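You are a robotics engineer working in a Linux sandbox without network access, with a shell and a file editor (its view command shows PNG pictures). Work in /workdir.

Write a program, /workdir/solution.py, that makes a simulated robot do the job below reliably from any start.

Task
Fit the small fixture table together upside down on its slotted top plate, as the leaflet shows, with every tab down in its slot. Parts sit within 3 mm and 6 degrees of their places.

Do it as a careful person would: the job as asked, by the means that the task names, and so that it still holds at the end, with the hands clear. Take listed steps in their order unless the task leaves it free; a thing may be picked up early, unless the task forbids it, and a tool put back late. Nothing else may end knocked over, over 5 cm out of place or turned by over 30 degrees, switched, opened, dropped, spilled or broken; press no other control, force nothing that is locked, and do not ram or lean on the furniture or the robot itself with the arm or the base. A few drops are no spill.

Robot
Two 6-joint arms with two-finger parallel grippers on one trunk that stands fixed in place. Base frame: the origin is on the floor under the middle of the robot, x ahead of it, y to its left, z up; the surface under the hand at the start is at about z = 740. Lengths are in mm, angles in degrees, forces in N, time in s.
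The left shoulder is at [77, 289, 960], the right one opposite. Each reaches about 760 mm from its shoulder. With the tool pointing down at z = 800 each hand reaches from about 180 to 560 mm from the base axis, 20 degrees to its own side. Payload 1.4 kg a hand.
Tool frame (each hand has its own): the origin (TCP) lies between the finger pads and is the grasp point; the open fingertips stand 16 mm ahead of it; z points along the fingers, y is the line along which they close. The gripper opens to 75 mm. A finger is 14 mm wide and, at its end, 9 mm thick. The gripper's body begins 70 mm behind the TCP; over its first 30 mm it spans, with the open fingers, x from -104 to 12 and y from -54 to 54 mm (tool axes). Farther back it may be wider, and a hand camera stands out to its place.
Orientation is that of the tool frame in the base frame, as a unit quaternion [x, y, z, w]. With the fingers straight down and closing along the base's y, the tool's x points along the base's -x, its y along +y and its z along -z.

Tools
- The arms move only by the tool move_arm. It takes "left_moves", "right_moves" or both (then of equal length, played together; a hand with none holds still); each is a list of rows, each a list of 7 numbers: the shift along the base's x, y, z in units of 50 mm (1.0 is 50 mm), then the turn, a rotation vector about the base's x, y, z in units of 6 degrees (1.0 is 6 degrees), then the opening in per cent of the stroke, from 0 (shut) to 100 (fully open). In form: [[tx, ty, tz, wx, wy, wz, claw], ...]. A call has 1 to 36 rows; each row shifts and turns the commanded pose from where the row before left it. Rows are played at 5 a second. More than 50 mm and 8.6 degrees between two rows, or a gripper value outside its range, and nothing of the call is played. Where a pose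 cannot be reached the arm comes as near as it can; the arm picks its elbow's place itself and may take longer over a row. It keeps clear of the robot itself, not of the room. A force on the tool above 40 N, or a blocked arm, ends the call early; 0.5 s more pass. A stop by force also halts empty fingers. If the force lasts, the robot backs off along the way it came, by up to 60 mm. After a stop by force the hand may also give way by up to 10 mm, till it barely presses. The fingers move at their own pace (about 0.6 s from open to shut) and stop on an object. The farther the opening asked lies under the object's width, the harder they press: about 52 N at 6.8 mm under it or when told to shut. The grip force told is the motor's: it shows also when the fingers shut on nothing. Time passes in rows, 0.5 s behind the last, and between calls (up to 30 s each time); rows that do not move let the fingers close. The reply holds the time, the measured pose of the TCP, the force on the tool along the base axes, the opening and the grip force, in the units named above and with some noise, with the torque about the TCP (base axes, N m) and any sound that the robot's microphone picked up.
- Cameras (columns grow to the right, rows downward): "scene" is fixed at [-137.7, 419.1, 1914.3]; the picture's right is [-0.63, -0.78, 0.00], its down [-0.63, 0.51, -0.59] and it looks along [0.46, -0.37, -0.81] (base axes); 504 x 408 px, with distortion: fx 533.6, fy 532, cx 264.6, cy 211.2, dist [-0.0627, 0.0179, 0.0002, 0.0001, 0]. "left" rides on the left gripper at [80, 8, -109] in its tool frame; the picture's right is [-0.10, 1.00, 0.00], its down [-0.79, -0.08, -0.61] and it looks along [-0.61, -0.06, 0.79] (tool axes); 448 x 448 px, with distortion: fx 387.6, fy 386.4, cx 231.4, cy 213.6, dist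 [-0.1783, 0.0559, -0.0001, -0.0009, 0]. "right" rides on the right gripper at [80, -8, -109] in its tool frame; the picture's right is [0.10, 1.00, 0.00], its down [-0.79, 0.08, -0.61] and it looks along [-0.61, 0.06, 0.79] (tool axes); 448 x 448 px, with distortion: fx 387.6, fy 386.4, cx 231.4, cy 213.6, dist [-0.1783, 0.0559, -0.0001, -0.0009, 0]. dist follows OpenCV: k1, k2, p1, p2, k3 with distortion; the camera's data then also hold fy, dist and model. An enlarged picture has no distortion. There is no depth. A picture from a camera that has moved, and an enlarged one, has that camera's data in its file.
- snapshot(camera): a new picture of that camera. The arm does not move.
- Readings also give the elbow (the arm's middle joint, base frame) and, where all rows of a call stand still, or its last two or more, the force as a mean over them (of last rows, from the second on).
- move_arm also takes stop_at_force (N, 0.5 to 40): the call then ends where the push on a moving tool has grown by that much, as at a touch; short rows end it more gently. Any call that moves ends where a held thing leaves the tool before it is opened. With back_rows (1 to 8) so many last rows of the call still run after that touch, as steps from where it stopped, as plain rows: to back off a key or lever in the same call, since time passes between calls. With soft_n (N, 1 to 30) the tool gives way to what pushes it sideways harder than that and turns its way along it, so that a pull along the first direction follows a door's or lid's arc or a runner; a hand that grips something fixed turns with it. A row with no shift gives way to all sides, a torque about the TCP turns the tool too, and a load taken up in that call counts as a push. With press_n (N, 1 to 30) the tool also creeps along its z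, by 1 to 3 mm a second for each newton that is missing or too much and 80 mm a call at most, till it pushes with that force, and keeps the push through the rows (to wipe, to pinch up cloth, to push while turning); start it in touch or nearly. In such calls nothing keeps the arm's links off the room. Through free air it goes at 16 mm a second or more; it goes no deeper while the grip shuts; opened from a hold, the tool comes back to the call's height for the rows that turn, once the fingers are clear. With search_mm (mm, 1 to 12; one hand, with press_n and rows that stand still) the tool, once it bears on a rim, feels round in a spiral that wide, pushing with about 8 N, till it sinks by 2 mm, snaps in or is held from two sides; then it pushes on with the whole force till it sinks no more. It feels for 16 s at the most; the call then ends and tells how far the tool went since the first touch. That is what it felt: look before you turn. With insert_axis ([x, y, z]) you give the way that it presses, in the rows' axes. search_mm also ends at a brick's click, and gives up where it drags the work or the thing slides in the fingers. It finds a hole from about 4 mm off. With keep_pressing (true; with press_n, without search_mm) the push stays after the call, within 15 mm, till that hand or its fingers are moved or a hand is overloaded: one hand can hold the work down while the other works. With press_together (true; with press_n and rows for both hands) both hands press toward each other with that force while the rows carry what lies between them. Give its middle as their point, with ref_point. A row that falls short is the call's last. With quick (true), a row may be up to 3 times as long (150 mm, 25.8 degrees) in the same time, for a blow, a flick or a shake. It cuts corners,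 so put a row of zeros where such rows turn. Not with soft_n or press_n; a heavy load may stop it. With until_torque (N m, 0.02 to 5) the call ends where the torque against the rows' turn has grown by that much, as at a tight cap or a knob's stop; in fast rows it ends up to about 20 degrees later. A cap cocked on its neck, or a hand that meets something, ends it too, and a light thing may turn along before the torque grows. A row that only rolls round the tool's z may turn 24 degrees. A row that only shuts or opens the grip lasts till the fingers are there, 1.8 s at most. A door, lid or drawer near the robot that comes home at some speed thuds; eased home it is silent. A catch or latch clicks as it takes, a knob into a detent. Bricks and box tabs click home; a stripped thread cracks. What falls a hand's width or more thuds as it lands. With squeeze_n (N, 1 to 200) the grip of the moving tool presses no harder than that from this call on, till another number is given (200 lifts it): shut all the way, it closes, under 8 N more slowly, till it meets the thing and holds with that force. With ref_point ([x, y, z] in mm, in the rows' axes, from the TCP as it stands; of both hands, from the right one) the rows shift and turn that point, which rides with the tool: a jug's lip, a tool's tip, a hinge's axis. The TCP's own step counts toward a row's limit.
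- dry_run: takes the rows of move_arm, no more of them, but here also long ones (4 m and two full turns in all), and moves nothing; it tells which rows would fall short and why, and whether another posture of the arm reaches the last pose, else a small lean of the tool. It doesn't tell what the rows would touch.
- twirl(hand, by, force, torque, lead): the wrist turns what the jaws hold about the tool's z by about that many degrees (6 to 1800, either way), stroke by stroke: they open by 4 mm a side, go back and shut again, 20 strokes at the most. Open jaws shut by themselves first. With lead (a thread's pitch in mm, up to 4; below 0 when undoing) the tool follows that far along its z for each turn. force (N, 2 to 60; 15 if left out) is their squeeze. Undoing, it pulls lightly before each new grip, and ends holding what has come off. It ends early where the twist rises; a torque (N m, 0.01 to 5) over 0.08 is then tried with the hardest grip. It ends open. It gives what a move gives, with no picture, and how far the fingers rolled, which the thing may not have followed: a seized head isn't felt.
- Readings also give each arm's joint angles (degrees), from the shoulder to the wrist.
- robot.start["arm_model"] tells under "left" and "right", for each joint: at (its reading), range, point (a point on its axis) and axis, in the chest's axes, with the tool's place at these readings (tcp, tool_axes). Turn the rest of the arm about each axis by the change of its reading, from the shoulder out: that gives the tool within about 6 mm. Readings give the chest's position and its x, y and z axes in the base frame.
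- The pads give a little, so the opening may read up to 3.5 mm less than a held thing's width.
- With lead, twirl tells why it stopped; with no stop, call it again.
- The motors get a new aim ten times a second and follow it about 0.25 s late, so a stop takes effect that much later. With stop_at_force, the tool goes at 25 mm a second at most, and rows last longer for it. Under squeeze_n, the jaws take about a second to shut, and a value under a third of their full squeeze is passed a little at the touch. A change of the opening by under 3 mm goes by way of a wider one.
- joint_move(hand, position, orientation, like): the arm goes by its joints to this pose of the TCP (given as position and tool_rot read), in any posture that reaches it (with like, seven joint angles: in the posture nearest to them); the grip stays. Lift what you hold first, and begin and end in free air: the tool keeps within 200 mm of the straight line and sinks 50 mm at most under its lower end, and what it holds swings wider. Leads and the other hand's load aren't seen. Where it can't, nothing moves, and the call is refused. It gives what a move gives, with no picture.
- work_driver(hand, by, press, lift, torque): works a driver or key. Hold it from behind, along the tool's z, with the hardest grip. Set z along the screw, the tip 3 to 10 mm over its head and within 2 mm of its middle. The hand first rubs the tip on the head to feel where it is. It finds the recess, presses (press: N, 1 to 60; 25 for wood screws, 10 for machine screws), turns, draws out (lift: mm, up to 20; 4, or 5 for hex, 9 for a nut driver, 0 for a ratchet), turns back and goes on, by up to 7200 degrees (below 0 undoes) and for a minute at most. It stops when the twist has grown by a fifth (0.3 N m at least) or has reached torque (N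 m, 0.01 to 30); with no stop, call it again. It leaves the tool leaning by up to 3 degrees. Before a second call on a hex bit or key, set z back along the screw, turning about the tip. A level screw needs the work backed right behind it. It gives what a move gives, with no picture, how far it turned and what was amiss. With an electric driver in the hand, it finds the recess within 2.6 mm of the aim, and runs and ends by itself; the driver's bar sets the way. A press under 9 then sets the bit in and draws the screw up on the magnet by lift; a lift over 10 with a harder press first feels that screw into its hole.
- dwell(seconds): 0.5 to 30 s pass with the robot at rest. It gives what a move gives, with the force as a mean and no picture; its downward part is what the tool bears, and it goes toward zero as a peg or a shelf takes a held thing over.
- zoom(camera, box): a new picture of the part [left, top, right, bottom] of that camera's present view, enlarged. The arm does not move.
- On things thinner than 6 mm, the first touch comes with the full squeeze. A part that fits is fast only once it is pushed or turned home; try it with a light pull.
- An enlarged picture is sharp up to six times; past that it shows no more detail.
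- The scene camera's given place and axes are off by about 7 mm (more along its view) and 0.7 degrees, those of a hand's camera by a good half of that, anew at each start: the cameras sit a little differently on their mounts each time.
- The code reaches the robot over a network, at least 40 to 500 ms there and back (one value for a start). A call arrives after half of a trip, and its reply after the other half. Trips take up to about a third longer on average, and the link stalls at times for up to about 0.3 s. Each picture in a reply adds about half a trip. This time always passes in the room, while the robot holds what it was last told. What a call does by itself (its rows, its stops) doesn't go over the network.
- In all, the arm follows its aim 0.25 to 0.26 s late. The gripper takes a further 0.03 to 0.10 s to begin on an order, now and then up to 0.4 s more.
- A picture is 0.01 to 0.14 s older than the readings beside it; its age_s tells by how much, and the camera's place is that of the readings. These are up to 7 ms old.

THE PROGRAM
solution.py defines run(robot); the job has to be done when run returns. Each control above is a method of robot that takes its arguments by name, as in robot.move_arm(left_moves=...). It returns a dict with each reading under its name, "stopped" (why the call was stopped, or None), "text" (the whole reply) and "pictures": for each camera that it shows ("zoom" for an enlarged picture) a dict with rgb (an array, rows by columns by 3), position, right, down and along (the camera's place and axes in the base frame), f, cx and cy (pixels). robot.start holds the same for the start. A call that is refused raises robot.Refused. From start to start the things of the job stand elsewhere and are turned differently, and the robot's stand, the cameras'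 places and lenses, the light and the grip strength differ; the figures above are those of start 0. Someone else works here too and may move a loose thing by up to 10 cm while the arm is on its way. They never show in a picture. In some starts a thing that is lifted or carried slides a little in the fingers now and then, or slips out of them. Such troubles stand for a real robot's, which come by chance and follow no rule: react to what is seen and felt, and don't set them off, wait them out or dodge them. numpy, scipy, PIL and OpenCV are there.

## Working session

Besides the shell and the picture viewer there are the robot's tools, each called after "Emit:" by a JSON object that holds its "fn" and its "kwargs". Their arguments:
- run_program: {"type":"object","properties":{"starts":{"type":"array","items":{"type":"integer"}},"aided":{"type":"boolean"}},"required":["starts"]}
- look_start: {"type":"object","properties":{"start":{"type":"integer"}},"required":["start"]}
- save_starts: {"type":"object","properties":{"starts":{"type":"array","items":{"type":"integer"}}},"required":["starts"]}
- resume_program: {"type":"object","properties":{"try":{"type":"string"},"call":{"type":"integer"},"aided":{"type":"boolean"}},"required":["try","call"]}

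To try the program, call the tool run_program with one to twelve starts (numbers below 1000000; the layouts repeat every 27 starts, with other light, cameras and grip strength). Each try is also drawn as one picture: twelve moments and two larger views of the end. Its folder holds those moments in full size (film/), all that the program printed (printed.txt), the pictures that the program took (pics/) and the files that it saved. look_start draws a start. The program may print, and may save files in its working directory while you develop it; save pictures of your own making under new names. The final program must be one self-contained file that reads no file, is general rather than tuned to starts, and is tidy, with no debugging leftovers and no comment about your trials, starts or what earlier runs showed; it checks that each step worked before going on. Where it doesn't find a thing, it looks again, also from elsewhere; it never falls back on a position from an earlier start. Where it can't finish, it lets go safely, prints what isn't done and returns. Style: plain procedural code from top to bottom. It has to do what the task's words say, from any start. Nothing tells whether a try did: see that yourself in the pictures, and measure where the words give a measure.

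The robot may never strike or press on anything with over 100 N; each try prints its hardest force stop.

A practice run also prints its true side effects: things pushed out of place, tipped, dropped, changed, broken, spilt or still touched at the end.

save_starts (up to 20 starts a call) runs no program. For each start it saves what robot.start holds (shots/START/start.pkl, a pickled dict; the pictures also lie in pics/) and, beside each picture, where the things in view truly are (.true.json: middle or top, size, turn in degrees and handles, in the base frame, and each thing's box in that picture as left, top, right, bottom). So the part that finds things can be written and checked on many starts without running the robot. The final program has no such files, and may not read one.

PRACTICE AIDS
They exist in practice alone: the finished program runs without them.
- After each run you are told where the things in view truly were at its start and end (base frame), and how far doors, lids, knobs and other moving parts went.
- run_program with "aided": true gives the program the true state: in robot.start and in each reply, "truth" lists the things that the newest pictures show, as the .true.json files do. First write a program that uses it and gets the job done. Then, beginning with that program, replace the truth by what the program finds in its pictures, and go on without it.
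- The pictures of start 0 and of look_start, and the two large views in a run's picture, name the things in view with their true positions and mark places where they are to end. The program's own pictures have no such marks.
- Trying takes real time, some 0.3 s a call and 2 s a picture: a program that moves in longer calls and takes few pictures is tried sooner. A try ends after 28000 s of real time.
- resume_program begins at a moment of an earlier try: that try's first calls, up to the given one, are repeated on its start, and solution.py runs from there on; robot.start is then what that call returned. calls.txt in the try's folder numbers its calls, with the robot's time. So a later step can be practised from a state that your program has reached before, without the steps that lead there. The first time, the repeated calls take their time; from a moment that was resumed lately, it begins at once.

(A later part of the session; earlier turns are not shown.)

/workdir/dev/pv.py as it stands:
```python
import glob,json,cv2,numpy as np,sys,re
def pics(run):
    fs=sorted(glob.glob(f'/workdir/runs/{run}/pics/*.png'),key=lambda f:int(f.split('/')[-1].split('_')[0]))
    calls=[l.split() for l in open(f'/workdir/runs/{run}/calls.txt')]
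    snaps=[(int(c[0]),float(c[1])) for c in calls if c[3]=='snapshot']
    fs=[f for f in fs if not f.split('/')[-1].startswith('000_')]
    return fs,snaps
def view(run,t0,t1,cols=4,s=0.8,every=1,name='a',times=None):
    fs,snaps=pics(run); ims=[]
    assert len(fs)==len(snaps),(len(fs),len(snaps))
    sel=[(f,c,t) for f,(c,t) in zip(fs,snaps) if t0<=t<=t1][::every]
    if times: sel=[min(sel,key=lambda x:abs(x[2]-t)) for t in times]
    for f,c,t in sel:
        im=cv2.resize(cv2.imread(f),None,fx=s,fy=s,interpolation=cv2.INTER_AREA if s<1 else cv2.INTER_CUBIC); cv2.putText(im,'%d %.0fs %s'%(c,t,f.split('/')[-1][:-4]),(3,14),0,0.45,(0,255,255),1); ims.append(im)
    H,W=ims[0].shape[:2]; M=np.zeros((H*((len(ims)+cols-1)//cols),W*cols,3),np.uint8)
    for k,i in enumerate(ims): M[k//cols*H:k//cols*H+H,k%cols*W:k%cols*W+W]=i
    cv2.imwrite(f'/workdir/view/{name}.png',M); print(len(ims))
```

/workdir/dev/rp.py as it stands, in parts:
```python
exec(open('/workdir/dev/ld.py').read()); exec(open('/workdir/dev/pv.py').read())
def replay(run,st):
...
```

Emit:
{"fn": "run_program", "kwargs": {"starts": [291,297,298,299,300,301,302,303,304,305,306]}}

```text
start 291: the program ran to its end; ended at 1070 s after 468 calls; force stops 0; side effects: none; picture: runs/068_start291/film.png
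truly, at the start (base frame, mm): long rib middle [454.0, 257.0, 767.0], turned 0.0 degrees; long rib middle [454.0, 211.0, 767.0], turned 0.0 degrees; cross rib middle [494.0, -175.0, 767.0], turned 0.0 degrees; cross rib middle [494.0, -215.0, 767.0], turned 0.0 degrees; cross rib middle [494.0, -255.0, 767.0], turned 0.0 degrees; cross rib middle [494.0, -295.0, 767.0], turned 0.0 degrees; long apron middle [454.0, 349.0, 767.0], turned 0.0 degrees; long apron middle [454.0, 303.0, 767.0], turned 0.0 degrees; short apron middle [494.0, -335.0, 767.0], turned 0.0 degrees; short apron middle [494.0, -375.0, 767.0], turned 0.0 degrees; square leg middle [572.0, -34.0, 785.0], turned -35.0 degrees; square leg middle [314.0, -180.0, 785.0], turned -27.0 degrees; square leg middle [531.0, -428.0, 785.0], turned -77.0 degrees; drive roll middle [359.0, -625.0, 746.0], turned -90.0 degrees; pressure arm middle [446.0, -650.0, 754.0], turned -86.0 degrees; drive roll middle [359.0, -705.0, 746.0], turned -90.0 degrees
truly, at the end (base frame, mm): long rib middle [476.0, 11.0, 761.0], turned -89.0 degrees; long rib middle [399.0, 10.0, 761.0], turned -89.0 degrees; cross rib middle [436.0, 89.0, 761.0], turned 1.0 degrees; cross rib middle [439.0, -68.0, 761.0], turned 1.0 degrees; cross rib middle [437.0, 37.0, 761.0], turned 1.0 degrees; cross rib middle [438.0, -15.0, 761.0], turned 1.0 degrees; long apron middle [513.0, 12.0, 761.0], turned -89.0 degrees; long apron middle [361.0, 9.0, 761.0], turned -89.0 degrees; short apron middle [439.0, -105.0, 761.0], turned 1.0 degrees; short apron middle [435.0, 127.0, 761.0], turned 1.0 degrees; square leg middle [493.0, 109.0, 791.0], turned 1.0 degrees; square leg middle [382.0, -88.0, 791.0], turned -89.0 degrees; square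 leg middle [496.0, -86.0, 791.0], turned -89.0 degrees; drive roll middle [359.0, -625.0, 746.0], turned -90.0 degrees; drive roll middle [359.0, -705.0, 746.0], turned -90.0 degrees; pressure arm middle [446.0, -650.0, 754.0], turned -86.0 degrees
782 s: the left arm was stopped: stopped in row 13 (left hand): the held thing left the tool; the commanded pose is now the measured one
The table is put together.

start 297: the program ran to its end; ended at 1072 s after 463 calls; force stops 0; side effects: none; picture: runs/068_start297/film.png
truly, at the start (base frame, mm): long rib middle [504.0, 257.0, 767.0], turned 0.0 degrees; long rib middle [504.0, 211.0, 767.0], turned 0.0 degrees; cross rib middle [544.0, -175.0, 767.0], turned 0.0 degrees; cross rib middle [544.0, -215.0, 767.0], turned 0.0 degrees; cross rib middle [544.0, -255.0, 767.0], turned 0.0 degrees; cross rib middle [544.0, -295.0, 767.0], turned 0.0 degrees; long apron middle [504.0, 349.0, 767.0], turned 0.0 degrees; long apron middle [504.0, 303.0, 767.0], turned 0.0 degrees; short apron middle [544.0, -335.0, 767.0], turned 0.0 degrees; short apron middle [544.0, -375.0, 767.0], turned 0.0 degrees; square leg middle [456.0, -459.0, 785.0], turned -9.0 degrees; square leg middle [593.0, -492.0, 785.0], turned 80.0 degrees; square leg middle [372.0, -153.0, 785.0], turned 42.0 degrees; square leg middle [423.0, -282.0, 785.0], turned -150.0 degrees; drive roll middle [409.0, -625.0, 746.0], turned -90.0 degrees; drive roll middle [409.0, -705.0, 746.0], turned -90.0 degrees
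truly, at the end (base frame, mm): long rib middle [450.0, 10.0, 761.0], turned -90.0 degrees; long rib middle [528.0, 10.0, 761.0], turned -90.0 degrees; cross rib middle [489.0, 36.0, 761.0], turned 0.0 degrees; cross rib middle [489.0, 89.0, 761.0], turned 0.0 degrees; cross rib middle [489.0, -69.0, 761.0], turned 0.0 degrees; cross rib middle [489.0, -16.0, 761.0], turned 0.0 degrees; long apron middle [565.0, 10.0, 761.0], turned -90.0 degrees; long apron middle [413.0, 10.0, 761.0], turned -90.0 degrees; short apron middle [489.0, -106.0, 761.0], turned 0.0 degrees; short apron middle [489.0, 126.0, 761.0], turned 0.0 degrees; square leg middle [432.0, 108.0, 791.0], turned 90.0 degrees; square leg middle [546.0, -88.0, 791.0], turned 90.0 degrees; square leg middle [547.0, 107.0, 791.0], turned 90.0 degrees; square leg middle [431.0, -88.0, 791.0], turned -180.0 degrees; drive roll middle [409.0, -625.0, 746.0], turned -90.0 degrees; drive roll middle [409.0, -705.0, 746.0], turned -90.0 degrees
The table is put together.

start 298: the program ran to its end; ended at 1116 s after 520 calls; force stops 0; side effects: none; picture: runs/068_start298/film.png
truly, at the start (base frame, mm): long rib middle [454.0, 407.0, 767.0], turned 0.0 degrees; long rib middle [454.0, 361.0, 767.0], turned 0.0 degrees; cross rib middle [494.0, -25.0, 767.0], turned 0.0 degrees; cross rib middle [494.0, -65.0, 767.0], turned 0.0 degrees; cross rib middle [494.0, -105.0, 767.0], turned 0.0 degrees; cross rib middle [494.0, -145.0, 767.0], turned 0.0 degrees; long apron middle [454.0, 499.0, 767.0], turned 0.0 degrees; long apron middle [454.0, 453.0, 767.0], turned 0.0 degrees; short apron middle [494.0, -185.0, 767.0], turned 0.0 degrees; short apron middle [494.0,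 -225.0, 767.0], turned 0.0 degrees; square leg middle [313.0, 68.0, 785.0], turned -120.0 degrees; square leg middle [371.0, -157.0, 785.0], turned 38.0 degrees; square leg middle [333.0, -47.0, 785.0], turned 112.0 degrees; square leg middle [283.0, -262.0, 785.0], turned -108.0 degrees; drive roll middle [359.0, -475.0, 746.0], turned -90.0 degrees; drive roll middle [359.0, -555.0, 746.0], turned -90.0 degrees
truly, at the end (base frame, mm): long rib middle [478.0, 160.0, 761.0], turned -90.0 degrees; long rib middle [401.0, 160.0, 761.0], turned -90.0 degrees; cross rib middle [439.0, 238.0, 761.0], turned 0.0 degrees; cross rib middle [439.0, 186.0, 761.0], turned 0.0 degrees; cross rib middle [439.0, 134.0, 761.0], turned 0.0 degrees; cross rib middle [439.0, 81.0, 761.0], turned 0.0 degrees; long apron middle [363.0, 160.0, 761.0], turned -90.0 degrees; long apron middle [515.0, 160.0, 761.0], turned -90.0 degrees; short apron middle [439.0, 276.0, 761.0], turned 0.0 degrees; short apron middle [439.0, 44.0, 761.0], turned 0.0 degrees; square leg middle [382.0, 257.0, 791.0], turned -90.0 degrees; square leg middle [496.0, 62.0, 791.0], turned 0.0 degrees; square leg middle [497.0, 257.0, 791.0], turned 180.0 degrees; drive roll middle [359.0, -475.0, 746.0], turned -90.0 degrees; drive roll middle [359.0, -555.0, 746.0], turned -90.0 degrees; pressure arm middle [446.0, -500.0, 754.0], turned -86.0 degrees
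372 s: the right arm was stopped: stopped in row 9 (right hand): the held thing left the tool; the commanded pose is now the measured one
903 s: the right arm was stopped: stopped in row 10 (right hand): the held thing left the tool; the commanded pose is now the measured one
The table is put together.

start 299: the program ran to its end; ended at 927 s after 456 calls; force stops 0; side effects: none; picture: runs/068_start299/film.png
truly, at the start (base frame, mm): long rib middle [404.0, 307.0, 767.0], turned 0.0 degrees; long rib middle [404.0, 261.0, 767.0], turned 0.0 degrees; cross rib middle [444.0, -125.0, 767.0], turned 0.0 degrees; cross rib middle [444.0, -165.0, 767.0], turned 0.0 degrees; cross rib middle [444.0, -205.0, 767.0], turned 0.0 degrees; cross rib middle [444.0, -245.0, 767.0], turned 0.0 degrees; long apron middle [404.0, 399.0, 767.0], turned 0.0 degrees; long apron middle [404.0, 353.0, 767.0], turned 0.0 degrees; short apron middle [444.0, -285.0, 767.0], turned 0.0 degrees; short apron middle [444.0, -325.0, 767.0], turned 0.0 degrees; square leg middle [350.0, -408.0, 785.0], turned -42.0 degrees; square leg middle [296.0, -135.0, 785.0], turned -79.0 degrees; square leg middle [243.0, -203.0, 785.0], turned -157.0 degrees; square leg middle [320.0, -349.0, 785.0], turned 165.0 degrees; slotted top plate middle [389.0, 60.0, 743.0], turned -90.0 degrees; drive roll middle [309.0, -575.0, 746.0], turned -90.0 degrees
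truly, at the end (base frame, mm): long rib middle [428.0, 60.0, 761.0], turned -90.0 degrees; long rib middle [351.0, 60.0, 761.0], turned -90.0 degrees; cross rib middle [389.0, 86.0, 761.0], turned 0.0 degrees; cross rib middle [389.0, -19.0, 761.0], turned 0.0 degrees; cross rib middle [389.0, 34.0, 761.0], turned 0.0 degrees; cross rib middle [389.0, 138.0, 761.0], turned 0.0 degrees; long apron middle [465.0, 60.0, 761.0], turned -90.0 degrees; long apron middle [313.0, 60.0, 761.0], turned -90.0 degrees; short apron middle [389.0, 176.0, 761.0], turned 0.0 degrees; short apron middle [389.0, -56.0, 761.0], turned 0.0 degrees; square leg middle [446.0, -38.0, 791.0], turned 0.0 degrees; square leg middle [447.0, 157.0, 791.0], turned 0.0 degrees; square leg middle [332.0, 157.0, 791.0], turned -90.0 degrees; square leg middle [331.0, -38.0, 791.0], turned 180.0 degrees; drive roll middle [309.0, -575.0, 746.0], turned -90.0 degrees; pressure arm middle [396.0, -600.0, 754.0], turned -86.0 degrees
348 s: the right arm was stopped: stopped in row 9 (right hand): the held thing left the tool; the commanded pose is now the measured one
368 s: the right arm was stopped: stopped in row 9 (right hand): the held thing left the tool; the commanded pose is now the measured one
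The table is put together.

start 300: the program ran to its end; ended at 1080 s after 501 calls; force stops 0; side effects: none; picture: runs/068_start300/film.png
truly, at the start (base frame, mm): long rib middle [454.0, 357.0, 767.0], turned 0.0 degrees; long rib middle [454.0, 311.0, 767.0], turned 0.0 degrees; cross rib middle [494.0, -75.0, 767.0], turned 0.0 degrees; cross rib middle [494.0, -115.0, 767.0], turned 0.0 degrees; cross rib middle [494.0, -155.0, 767.0], turned 0.0 degrees; cross rib middle [494.0, -195.0, 767.0], turned 0.0 degrees; long apron middle [454.0, 449.0, 767.0], turned 0.0 degrees; long apron middle [454.0, 403.0, 767.0], turned 0.0 degrees; short apron middle [494.0, -235.0, 767.0], turned 0.0 degrees; short apron middle [494.0, -275.0, 767.0], turned 0.0 degrees; square leg middle [369.0, -117.0, 785.0], turned 4.0 degrees; square leg middle [307.0, 100.0, 785.0], turned -69.0 degrees; square leg middle [289.0, 41.0, 785.0], turned -138.0 degrees; square leg middle [368.0, -62.0, 785.0], turned 28.0 degrees; drive roll middle [359.0, -525.0, 746.0], turned -90.0 degrees; slotted top plate middle [439.0, 110.0, 743.0], turned -90.0 degrees
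truly, at the end (base frame, mm): long rib middle [478.0, 110.0, 761.0], turned -90.0 degrees; long rib middle [400.0, 110.0, 761.0], turned -90.0 degrees; cross rib middle [439.0, 188.0, 761.0], turned 0.0 degrees; cross rib middle [439.0, 31.0, 761.0], turned 0.0 degrees; cross rib middle [439.0, 136.0, 761.0], turned 0.0 degrees; cross rib middle [439.0, 84.0, 761.0], turned 0.0 degrees; long apron middle [363.0, 110.0, 761.0], turned -90.0 degrees; long apron middle [515.0, 110.0, 761.0], turned -90.0 degrees; short apron middle [439.0, 226.0, 761.0], turned 0.0 degrees; short apron middle [439.0, -6.0, 761.0], turned 0.0 degrees; square leg middle [497.0, 12.0, 791.0], turned 90.0 degrees; square leg middle [381.0, 12.0, 791.0], turned 180.0 degrees; square leg middle [382.0, 207.0, 791.0], turned -90.0 degrees; square leg middle [496.0, 207.0, 791.0], turned 90.0 degrees; drive roll middle [359.0, -525.0, 746.0], turned -90.0 degrees; drive roll middle [359.0, -605.0, 746.0], turned -90.0 degrees
282 s: the right arm was stopped: stopped in row 9 (right hand): the held thing left the tool; the commanded pose is now the measured one
The table is put together.

start 301: the program ran to its end; ended at 1381 s after 655 calls; force stops 0; side effects: none; picture: runs/068_start301/film.png
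truly, at the start (base frame, mm): long rib middle [454.0, 307.0, 767.0], turned 0.0 degrees; long rib middle [454.0, 261.0, 767.0], turned 0.0 degrees; cross rib middle [494.0, -125.0, 767.0], turned 0.0 degrees; cross rib middle [494.0, -165.0, 767.0], turned 0.0 degrees; cross rib middle [494.0, -205.0, 767.0], turned 0.0 degrees; cross rib middle [494.0, -245.0, 767.0], turned 0.0 degrees; long apron middle [454.0, 399.0, 767.0], turned 0.0 degrees; long apron middle [454.0, 353.0, 767.0], turned 0.0 degrees; short apron middle [494.0, -285.0, 767.0], turned 0.0 degrees; short apron middle [494.0, -325.0, 767.0], turned 0.0 degrees; square leg middle [336.0, -451.0, 785.0], turned 77.0 degrees; square leg middle [522.0, -424.0, 785.0], turned -1.0 degrees; square leg middle [292.0, -62.0, 785.0], turned 145.0 degrees; square leg middle [292.0, -125.0, 785.0], turned -166.0 degrees; slotted top plate middle [439.0, 60.0, 743.0], turned -90.0 degrees; drive roll middle [359.0, -575.0, 746.0], turned -90.0 degrees
truly, at the end (base frame, mm): long rib middle [401.0, 60.0, 761.0], turned -90.0 degrees; long rib middle [478.0, 60.0, 761.0], turned -90.0 degrees; cross rib middle [439.0, 139.0, 761.0], turned 0.0 degrees; cross rib middle [439.0, 86.0, 761.0], turned 0.0 degrees; cross rib middle [439.0, 34.0, 761.0], turned 0.0 degrees; cross rib middle [439.0, -19.0, 761.0], turned 0.0 degrees; long apron middle [515.0, 60.0, 761.0], turned -90.0 degrees; long apron middle [363.0, 60.0, 761.0], turned -90.0 degrees; short apron middle [439.0, -56.0, 761.0], turned 0.0 degrees; short apron middle [439.0, 176.0, 761.0], turned 0.0 degrees; square leg middle [382.0, 158.0, 791.0], turned 180.0 degrees; square leg middle [496.0, -38.0, 791.0], turned 0.0 degrees; square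 leg middle [381.0, -38.0, 791.0], turned 90.0 degrees; square leg middle [497.0, 157.0, 791.0], turned -90.0 degrees; drive roll middle [359.0, -575.0, 746.0], turned -90.0 degrees; drive roll middle [359.0, -655.0, 746.0], turned -90.0 degrees
654 s: the right arm was stopped: stopped in row 11 (right hand): the held thing left the tool; the commanded pose is now the measured one
663 s: a short apron is not where it was
713 s: the fingers closed on no short apron
782 s: the fingers closed on no short apron
1195 s: a leg does not go into its seat
The table is put together.

start 302: the program ran to its end; ended at 916 s after 434 calls; force stops 0; side effects: none; picture: runs/068_start302/film.png
truly, at the start (base frame, mm): long rib middle [404.0, 357.0, 767.0], turned 0.0 degrees; long rib middle [404.0, 311.0, 767.0], turned 0.0 degrees; cross rib middle [444.0, -75.0, 767.0], turned 0.0 degrees; cross rib middle [444.0, -115.0, 767.0], turned 0.0 degrees; cross rib middle [444.0, -155.0, 767.0], turned 0.0 degrees; cross rib middle [444.0, -195.0, 767.0], turned 0.0 degrees; long apron middle [404.0, 449.0, 767.0], turned 0.0 degrees; long apron middle [404.0, 403.0, 767.0], turned 0.0 degrees; short apron middle [444.0, -235.0, 767.0], turned 0.0 degrees; short apron middle [444.0, -275.0, 767.0], turned 0.0 degrees; square leg middle [245.0, -306.0, 785.0], turned 52.0 degrees; square leg middle [552.0, 99.0, 785.0], turned -91.0 degrees; square leg middle [360.0, -425.0, 785.0], turned 119.0 degrees; square leg middle [239.0, -73.0, 785.0], turned 59.0 degrees; slotted top plate middle [389.0, 110.0, 743.0], turned -90.0 degrees; drive roll middle [309.0, -525.0, 746.0], turned -90.0 degrees
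truly, at the end (base frame, mm): long rib middle [428.0, 110.0, 761.0], turned -90.0 degrees; long rib middle [350.0, 110.0, 761.0], turned -90.0 degrees; cross rib middle [389.0, 188.0, 761.0], turned 0.0 degrees; cross rib middle [389.0, 84.0, 761.0], turned 0.0 degrees; cross rib middle [389.0, 32.0, 761.0], turned 0.0 degrees; cross rib middle [389.0, 136.0, 761.0], turned 0.0 degrees; long apron middle [313.0, 110.0, 761.0], turned -90.0 degrees; long apron middle [465.0, 110.0, 761.0], turned -90.0 degrees; short apron middle [389.0, 226.0, 761.0], turned 0.0 degrees; short apron middle [389.0, -6.0, 761.0], turned 0.0 degrees; square leg middle [446.0, 12.0, 791.0], turned 90.0 degrees; square leg middle [447.0, 207.0, 791.0], turned -90.0 degrees; square leg middle [331.0, 12.0, 791.0], turned -90.0 degrees; square leg middle [331.0, 207.0, 791.0], turned 90.0 degrees; drive roll middle [309.0, -525.0, 746.0], turned -90.0 degrees; pressure arm middle [396.0, -550.0, 754.0], turned -86.0 degrees
The table is put together.

start 303: the program ran to its end; ended at 901 s after 448 calls; force stops 0; side effects: none; picture: runs/068_start303/film.png
truly, at the start (base frame, mm): long rib middle [454.0, 357.0, 767.0], turned 0.0 degrees; long rib middle [454.0, 311.0, 767.0], turned 0.0 degrees; cross rib middle [494.0, -75.0, 767.0], turned 0.0 degrees; cross rib middle [494.0, -115.0, 767.0], turned 0.0 degrees; cross rib middle [494.0, -155.0, 767.0], turned 0.0 degrees; cross rib middle [494.0, -195.0, 767.0], turned 0.0 degrees; long apron middle [454.0, 449.0, 767.0], turned 0.0 degrees; long apron middle [454.0, 403.0, 767.0], turned 0.0 degrees; short apron middle [494.0, -235.0, 767.0], turned 0.0 degrees; short apron middle [494.0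, -275.0, 767.0], turned 0.0 degrees; square leg middle [603.0, 67.0, 785.0], turned 166.0 degrees; square leg middle [389.0, -341.0, 785.0], turned 38.0 degrees; square leg middle [283.0, -17.0, 785.0], turned -58.0 degrees; square leg middle [305.0, -330.0, 785.0], turned -169.0 degrees; drive roll middle [359.0, -525.0, 746.0], turned -90.0 degrees; slotted top plate middle [439.0, 110.0, 743.0], turned -90.0 degrees
truly, at the end (base frame, mm): long rib middle [478.0, 110.0, 761.0], turned -90.0 degrees; long rib middle [401.0, 110.0, 761.0], turned -90.0 degrees; cross rib middle [439.0, 188.0, 761.0], turned 0.0 degrees; cross rib middle [439.0, 136.0, 761.0], turned 0.0 degrees; cross rib middle [439.0, 84.0, 761.0], turned 0.0 degrees; cross rib middle [439.0, 31.0, 761.0], turned 0.0 degrees; long apron middle [515.0, 110.0, 761.0], turned -90.0 degrees; long apron middle [363.0, 110.0, 761.0], turned -90.0 degrees; short apron middle [439.0, 226.0, 761.0], turned 0.0 degrees; short apron middle [439.0, -6.0, 761.0], turned 0.0 degrees; square leg middle [496.0, 207.0, 791.0], turned 180.0 degrees; square leg middle [497.0, 12.0, 791.0], turned 0.0 degrees; square leg middle [381.0, 206.0, 791.0], turned 0.0 degrees; square leg middle [381.0, 12.0, 791.0], turned -180.0 degrees; drive roll middle [359.0, -525.0, 746.0], turned -90.0 degrees; drive roll middle [359.0, -605.0, 746.0], turned -90.0 degrees
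The table is put together.

start 304: the program ran to its end; ended at 979 s after 452 calls; force stops 0; side effects: none; picture: runs/068_start304/film.png
truly, at the start (base frame, mm): long rib middle [504.0, 257.0, 767.0], turned 0.0 degrees; long rib middle [504.0, 211.0, 767.0], turned 0.0 degrees; cross rib middle [544.0, -175.0, 767.0], turned 0.0 degrees; cross rib middle [544.0, -215.0, 767.0], turned 0.0 degrees; cross rib middle [544.0, -255.0, 767.0], turned 0.0 degrees; cross rib middle [544.0, -295.0, 767.0], turned 0.0 degrees; long apron middle [504.0, 349.0, 767.0], turned 0.0 degrees; long apron middle [504.0, 303.0, 767.0], turned 0.0 degrees; short apron middle [544.0, -335.0, 767.0], turned 0.0 degrees; short apron middle [544.0, -375.0, 767.0], turned 0.0 degrees; square leg middle [612.0, -55.0, 785.0], turned -148.0 degrees; square leg middle [400.0, -402.0, 785.0], turned 91.0 degrees; square leg middle [412.0, -296.0, 785.0], turned -82.0 degrees; square leg middle [383.0, -237.0, 785.0], turned 76.0 degrees; drive roll middle [409.0, -625.0, 746.0], turned -90.0 degrees; slotted top plate middle [489.0, 10.0, 743.0], turned -90.0 degrees
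truly, at the end (base frame, mm): long rib middle [450.0, 10.0, 761.0], turned -90.0 degrees; long rib middle [528.0, 10.0, 761.0], turned -90.0 degrees; cross rib middle [489.0, 89.0, 761.0], turned 0.0 degrees; cross rib middle [489.0, 36.0, 761.0], turned 0.0 degrees; cross rib middle [489.0, -16.0, 761.0], turned 0.0 degrees; cross rib middle [489.0, -69.0, 761.0], turned 0.0 degrees; long apron middle [565.0, 10.0, 761.0], turned -90.0 degrees; short apron middle [489.0, -106.0, 761.0], turned 0.0 degrees; short apron middle [489.0, 126.0, 761.0], turned 0.0 degrees; square leg middle [546.0, 107.0, 791.0], turned -90.0 degrees; square leg middle [432.0, 107.0, 791.0], turned -180.0 degrees; square leg middle [546.0, -87.0, 791.0], turned 0.0 degrees; drive roll middle [409.0, -625.0, 746.0], turned -90.0 degrees; drive roll middle [409.0, -705.0, 746.0], turned -90.0 degrees; pressure arm middle [496.0, -650.0, 754.0], turned -86.0 degrees; welded pipe middle [429.0, 765.0, 760.0], turned -90.0 degrees
The table is put together.

start 305: the program ran to its end; ended at 1061 s after 466 calls; force stops 0; side effects: none; picture: runs/068_start305/film.png
truly, at the start (base frame, mm): long rib middle [454.0, 407.0, 767.0], turned 0.0 degrees; long rib middle [454.0, 361.0, 767.0], turned 0.0 degrees; cross rib middle [494.0, -25.0, 767.0], turned 0.0 degrees; cross rib middle [494.0, -65.0, 767.0], turned 0.0 degrees; cross rib middle [494.0, -105.0, 767.0], turned 0.0 degrees; cross rib middle [494.0, -145.0, 767.0], turned 0.0 degrees; long apron middle [454.0, 499.0, 767.0], turned 0.0 degrees; long apron middle [454.0, 453.0, 767.0], turned 0.0 degrees; short apron middle [494.0, -185.0, 767.0], turned 0.0 degrees; short apron middle [494.0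, -225.0, 767.0], turned 0.0 degrees; square leg middle [364.0, -245.0, 785.0], turned -39.0 degrees; square leg middle [454.0, -329.0, 785.0], turned 15.0 degrees; square leg middle [361.0, -97.0, 785.0], turned 85.0 degrees; square leg middle [288.0, 52.0, 785.0], turned 33.0 degrees; slotted top plate middle [439.0, 160.0, 743.0], turned -90.0 degrees; drive roll middle [359.0, -475.0, 746.0], turned -90.0 degrees
truly, at the end (base frame, mm): long rib middle [478.0, 160.0, 761.0], turned -90.0 degrees; long rib middle [401.0, 160.0, 761.0], turned -90.0 degrees; cross rib middle [439.0, 239.0, 761.0], turned 0.0 degrees; cross rib middle [439.0, 186.0, 761.0], turned 0.0 degrees; cross rib middle [439.0, 134.0, 761.0], turned 0.0 degrees; cross rib middle [439.0, 81.0, 761.0], turned 0.0 degrees; long apron middle [515.0, 160.0, 761.0], turned -90.0 degrees; long apron middle [363.0, 160.0, 761.0], turned -90.0 degrees; short apron middle [439.0, 44.0, 761.0], turned 0.0 degrees; short apron middle [439.0, 276.0, 761.0], turned 0.0 degrees; square leg middle [381.0, 62.0, 791.0], turned 0.0 degrees; square leg middle [496.0, 62.0, 791.0], turned 0.0 degrees; square leg middle [382.0, 257.0, 791.0], turned 180.0 degrees; square leg middle [497.0, 257.0, 791.0], turned 90.0 degrees; drive roll middle [359.0, -475.0, 746.0], turned -90.0 degrees; drive roll middle [359.0, -555.0, 746.0], turned -90.0 degrees
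The table is put together.

start 306: the program ran to its end; ended at 1121 s after 490 calls; force stops 0; side effects: none; picture: runs/068_start306/film.png
truly, at the start (base frame, mm): long rib middle [504.0, 307.0, 767.0], turned 0.0 degrees; long rib middle [504.0, 261.0, 767.0], turned 0.0 degrees; cross rib middle [544.0, -125.0, 767.0], turned 0.0 degrees; cross rib middle [544.0, -165.0, 767.0], turned 0.0 degrees; cross rib middle [544.0, -205.0, 767.0], turned 0.0 degrees; cross rib middle [544.0, -245.0, 767.0], turned 0.0 degrees; long apron middle [504.0, 399.0, 767.0], turned 0.0 degrees; long apron middle [504.0, 353.0, 767.0], turned 0.0 degrees; short apron middle [544.0, -285.0, 767.0], turned 0.0 degrees; short apron middle [544.0, -325.0, 767.0], turned 0.0 degrees; square leg middle [423.0, -155.0, 785.0], turned 143.0 degrees; square leg middle [335.0, -299.0, 785.0], turned -117.0 degrees; square leg middle [369.0, -43.0, 785.0], turned 95.0 degrees; square leg middle [413.0, -365.0, 785.0], turned -135.0 degrees; drive roll middle [409.0, -575.0, 746.0], turned -90.0 degrees; drive roll middle [409.0, -655.0, 746.0], turned -90.0 degrees
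truly, at the end (base frame, mm): long rib middle [528.0, 60.0, 761.0], turned -90.0 degrees; long rib middle [451.0, 60.0, 761.0], turned -90.0 degrees; cross rib middle [489.0, 86.0, 761.0], turned 0.0 degrees; cross rib middle [489.0, -19.0, 761.0], turned 0.0 degrees; cross rib middle [489.0, 34.0, 761.0], turned 0.0 degrees; cross rib middle [489.0, 138.0, 761.0], turned 0.0 degrees; long apron middle [565.0, 60.0, 761.0], turned -90.0 degrees; long apron middle [413.0, 60.0, 761.0], turned -90.0 degrees; short apron middle [489.0, -56.0, 761.0], turned 0.0 degrees; short apron middle [489.0, 176.0, 761.0], turned 0.0 degrees; square leg middle [546.0, 157.0, 791.0], turned -180.0 degrees; square leg middle [547.0, -37.0, 791.0], turned -90.0 degrees; square leg middle [432.0, 157.0, 791.0], turned 180.0 degrees; square leg middle [431.0, -38.0, 791.0], turned -90.0 degrees; drive roll middle [409.0, -575.0, 746.0], turned -90.0 degrees; drive roll middle [409.0, -655.0, 746.0], turned -90.0 degrees
The table is put together.
```

```bash
cd /workdir; python3 - <<'E'
exec(open('dev/pv.py').read())
ims=[]
for st in (291,298,304):
    fs,sn=pics(f'068_start{st}')
    row=[]
    for f,(c,t) in list(zip(fs,sn))[-3:]:
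        im=cv2.resize(cv2.imread(f),None,fx=1.15,fy=1.15,interpolation=cv2.INTER_CUBIC); cv2.putText(im,'%d: %.0fs'%(st,t),(3,16),0,0.55,(0,255,255),1); row.append(im)
    ims.append(np.hstack(row))
cv2.imwrite('view/ends.png',np.vstack(ims))
fs,sn=pics('068_start301'); print([(c,t) for c,t in sn if 640<t<900 or 1120<t<1300])
view('068_start301',0,2000,4,0.7,name='s301',times=[650,659,663,705,709,775,779,850,860,870,880,1150,1170,1193,1205,1290])
E
```

```text
[(304, 643.1), (310, 650.8), (316, 661.0), (318, 663.4), (322, 668.9), (324, 675.5), (332, 703.0), (349, 738.8), (351, 745.6), (359, 772.2), (376, 807.4), (378, 814.4), (387, 843.0), (392, 851.5), (530, 1131.6), (536, 1139.7), (538, 1146.7), (540, 1149.4), (544, 1153.5), (546, 1161.8), (557, 1191.0), (559, 1194.8), (561, 1203.3), (568, 1217.8), (570, 1219.9), (572, 1222.0), (574, 1224.1), (576, 1226.3), (578, 1229.5), (580, 1231.6), (582, 1233.7), (585, 1238.9), (587, 1241.0), (589, 1243.1), (591, 1245.2), (593, 1247.3), (595, 1250.7), (597, 1252.8), (599, 1254.9), (601, 1278.7), (603, 1281.8), (607, 1286.5), (610, 1296.5)]
16
```

View /workdir/view/ends.png

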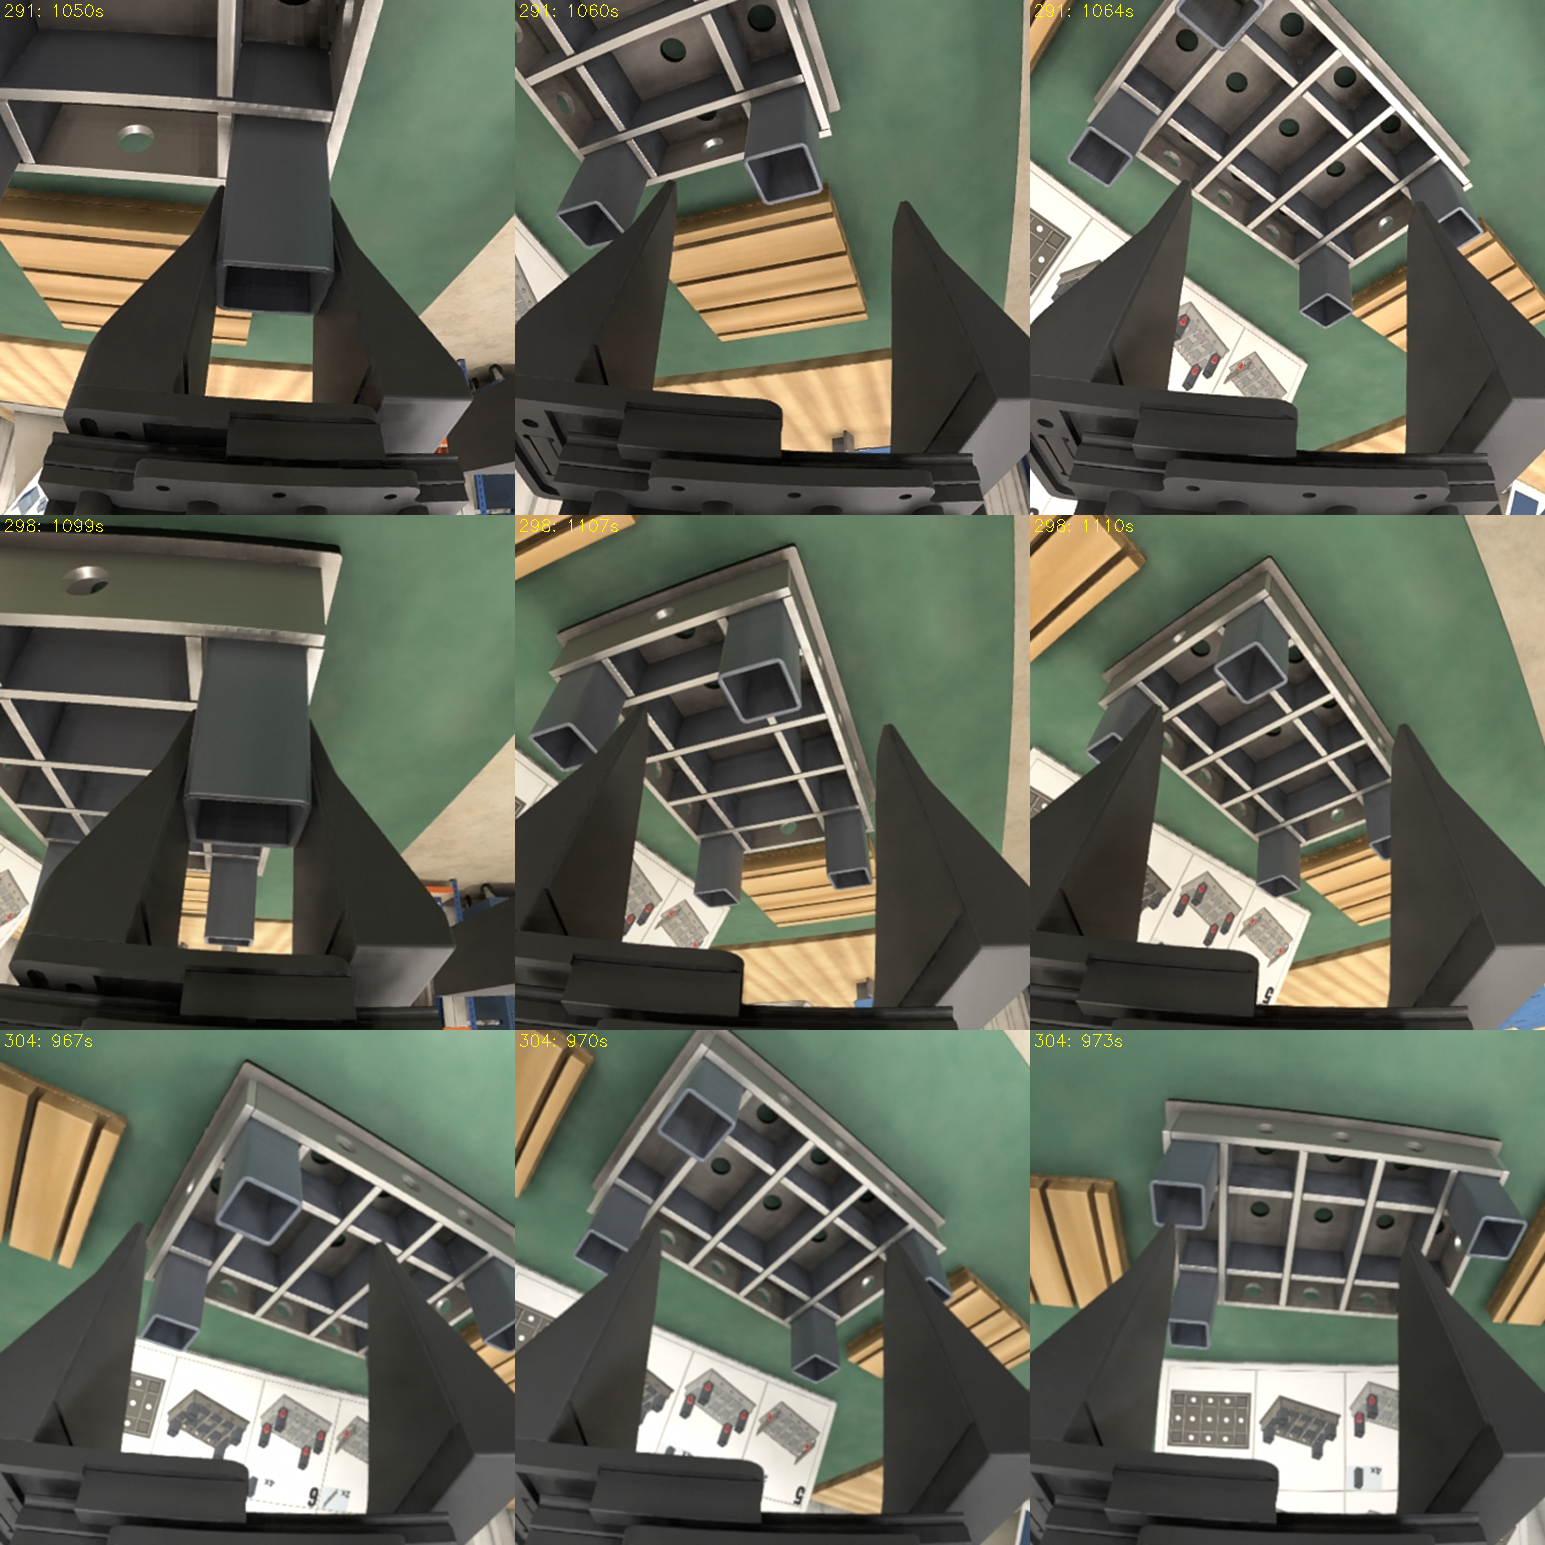

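View /workdir/view/s301.png

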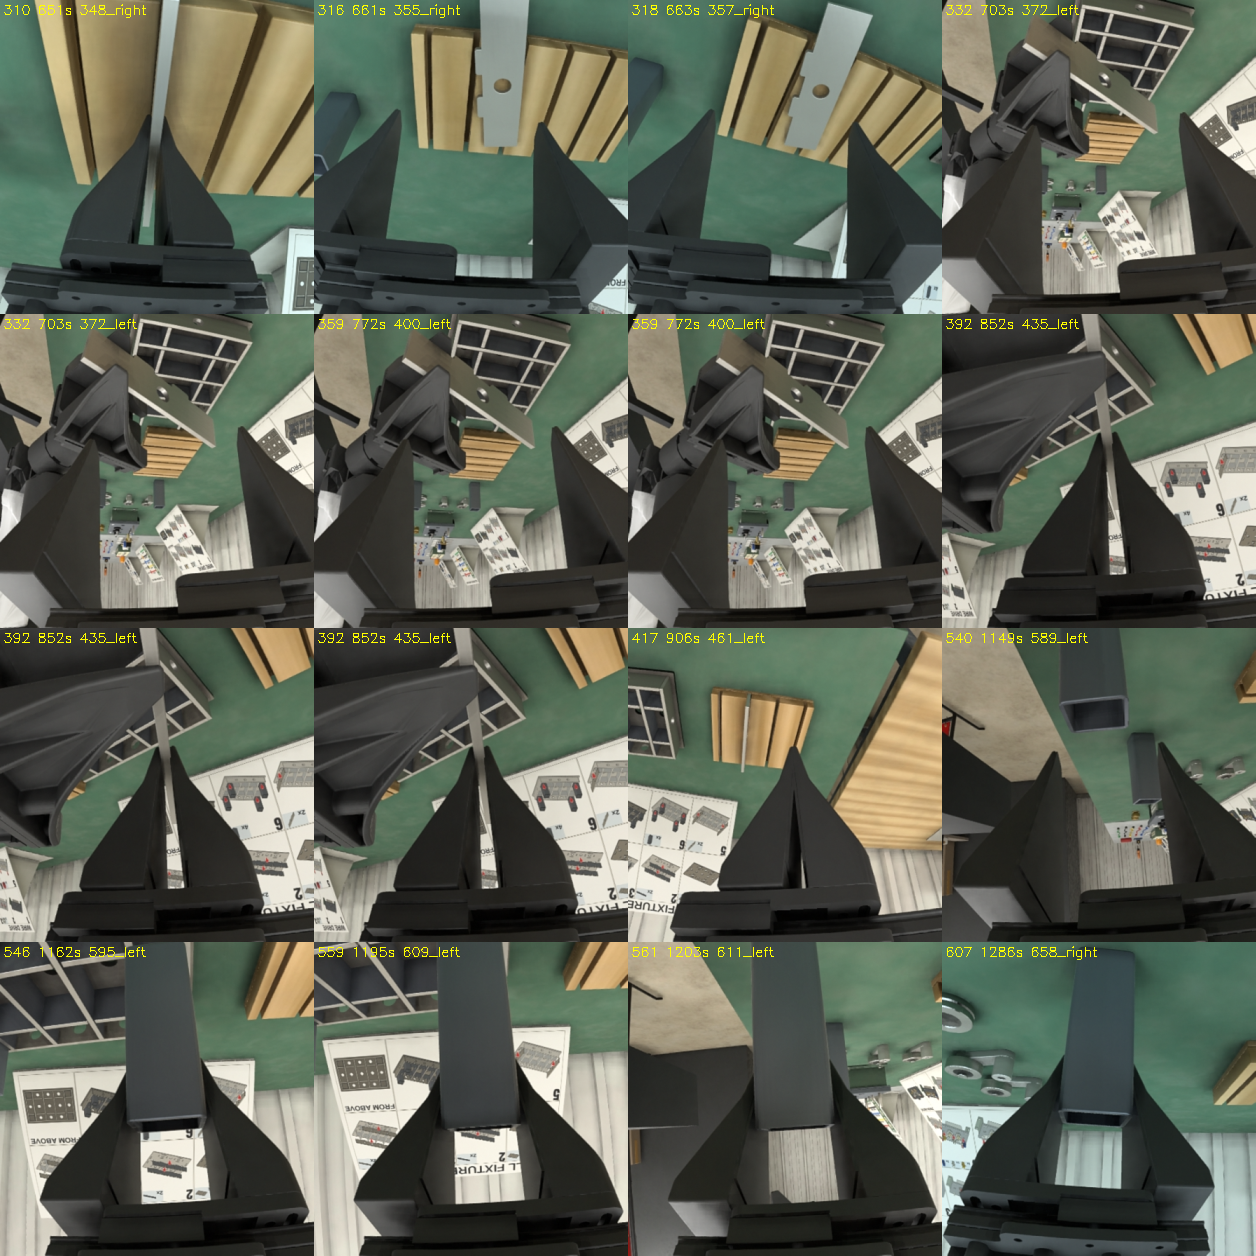

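```bash
cd /workdir; cmp solution.py runs/068_start306/solution.py && echo "final file = the one tried"; python3 - <<'E'
exec(open('dev/pv.py').read())
ims=[]
for st,t0 in ((291,782),(298,372),(298,903),(299,348),(299,368),(300,282)):
    fs,sn=pics(f'068_start{st}')
    f,(c,t)=next(x for x in zip(fs,sn) if x[1][1]>t0+1)
    im=cv2.imread(f); cv2.putText(im,'%d: %.0fs'%(st,t),(3,16),0,0.55,(0,255,255),1); ims.append(im)
cv2.imwrite('view/slips.png',np.vstack([np.hstack(ims[:3]),np.hstack(ims[3:])]))
E
grep -n -i -E "open\(|pickle|truth|NOTE\(|start [0-9]|trial" solution.py
```

```text
final file = the one tried
```

View /workdir/view/slips.png

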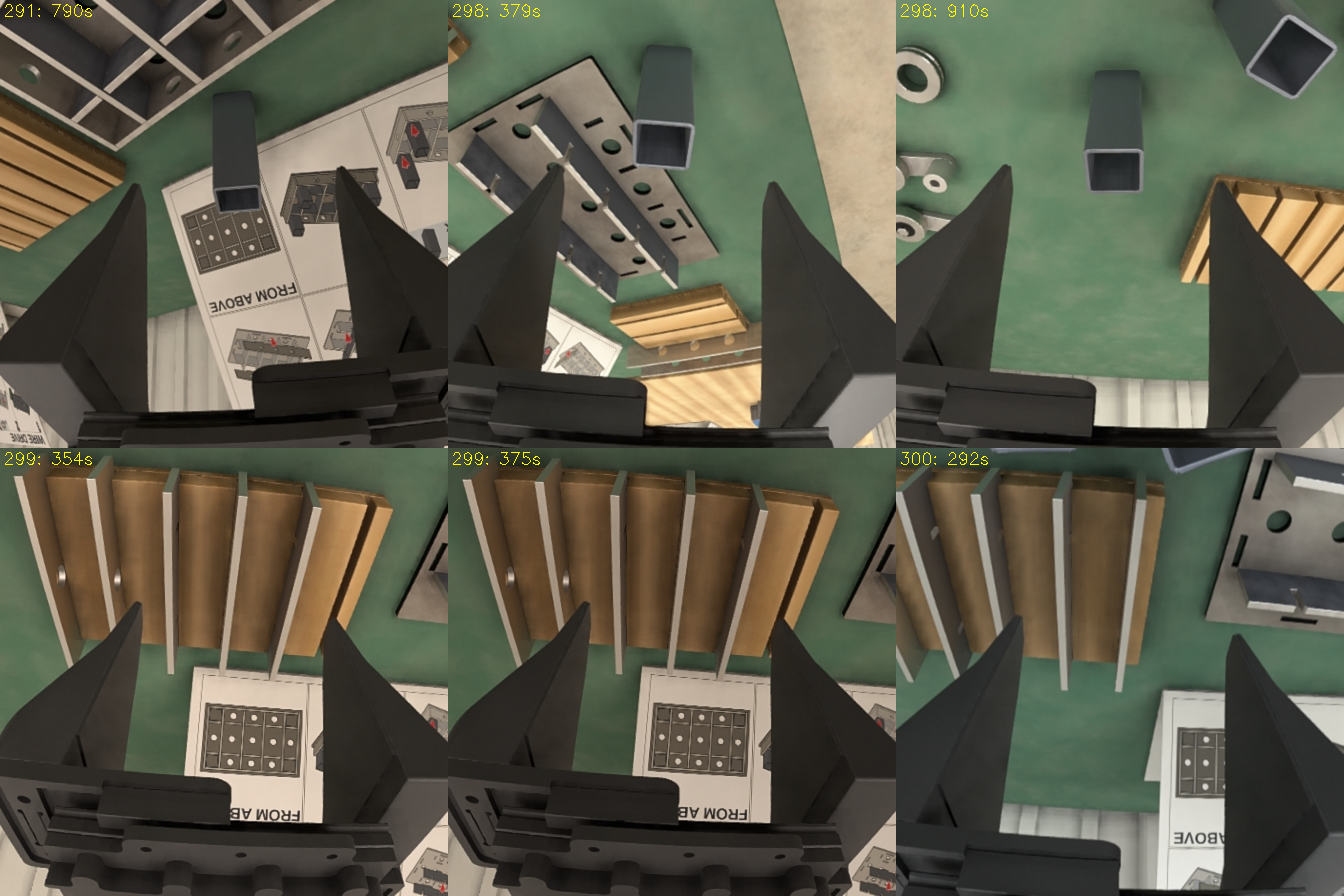

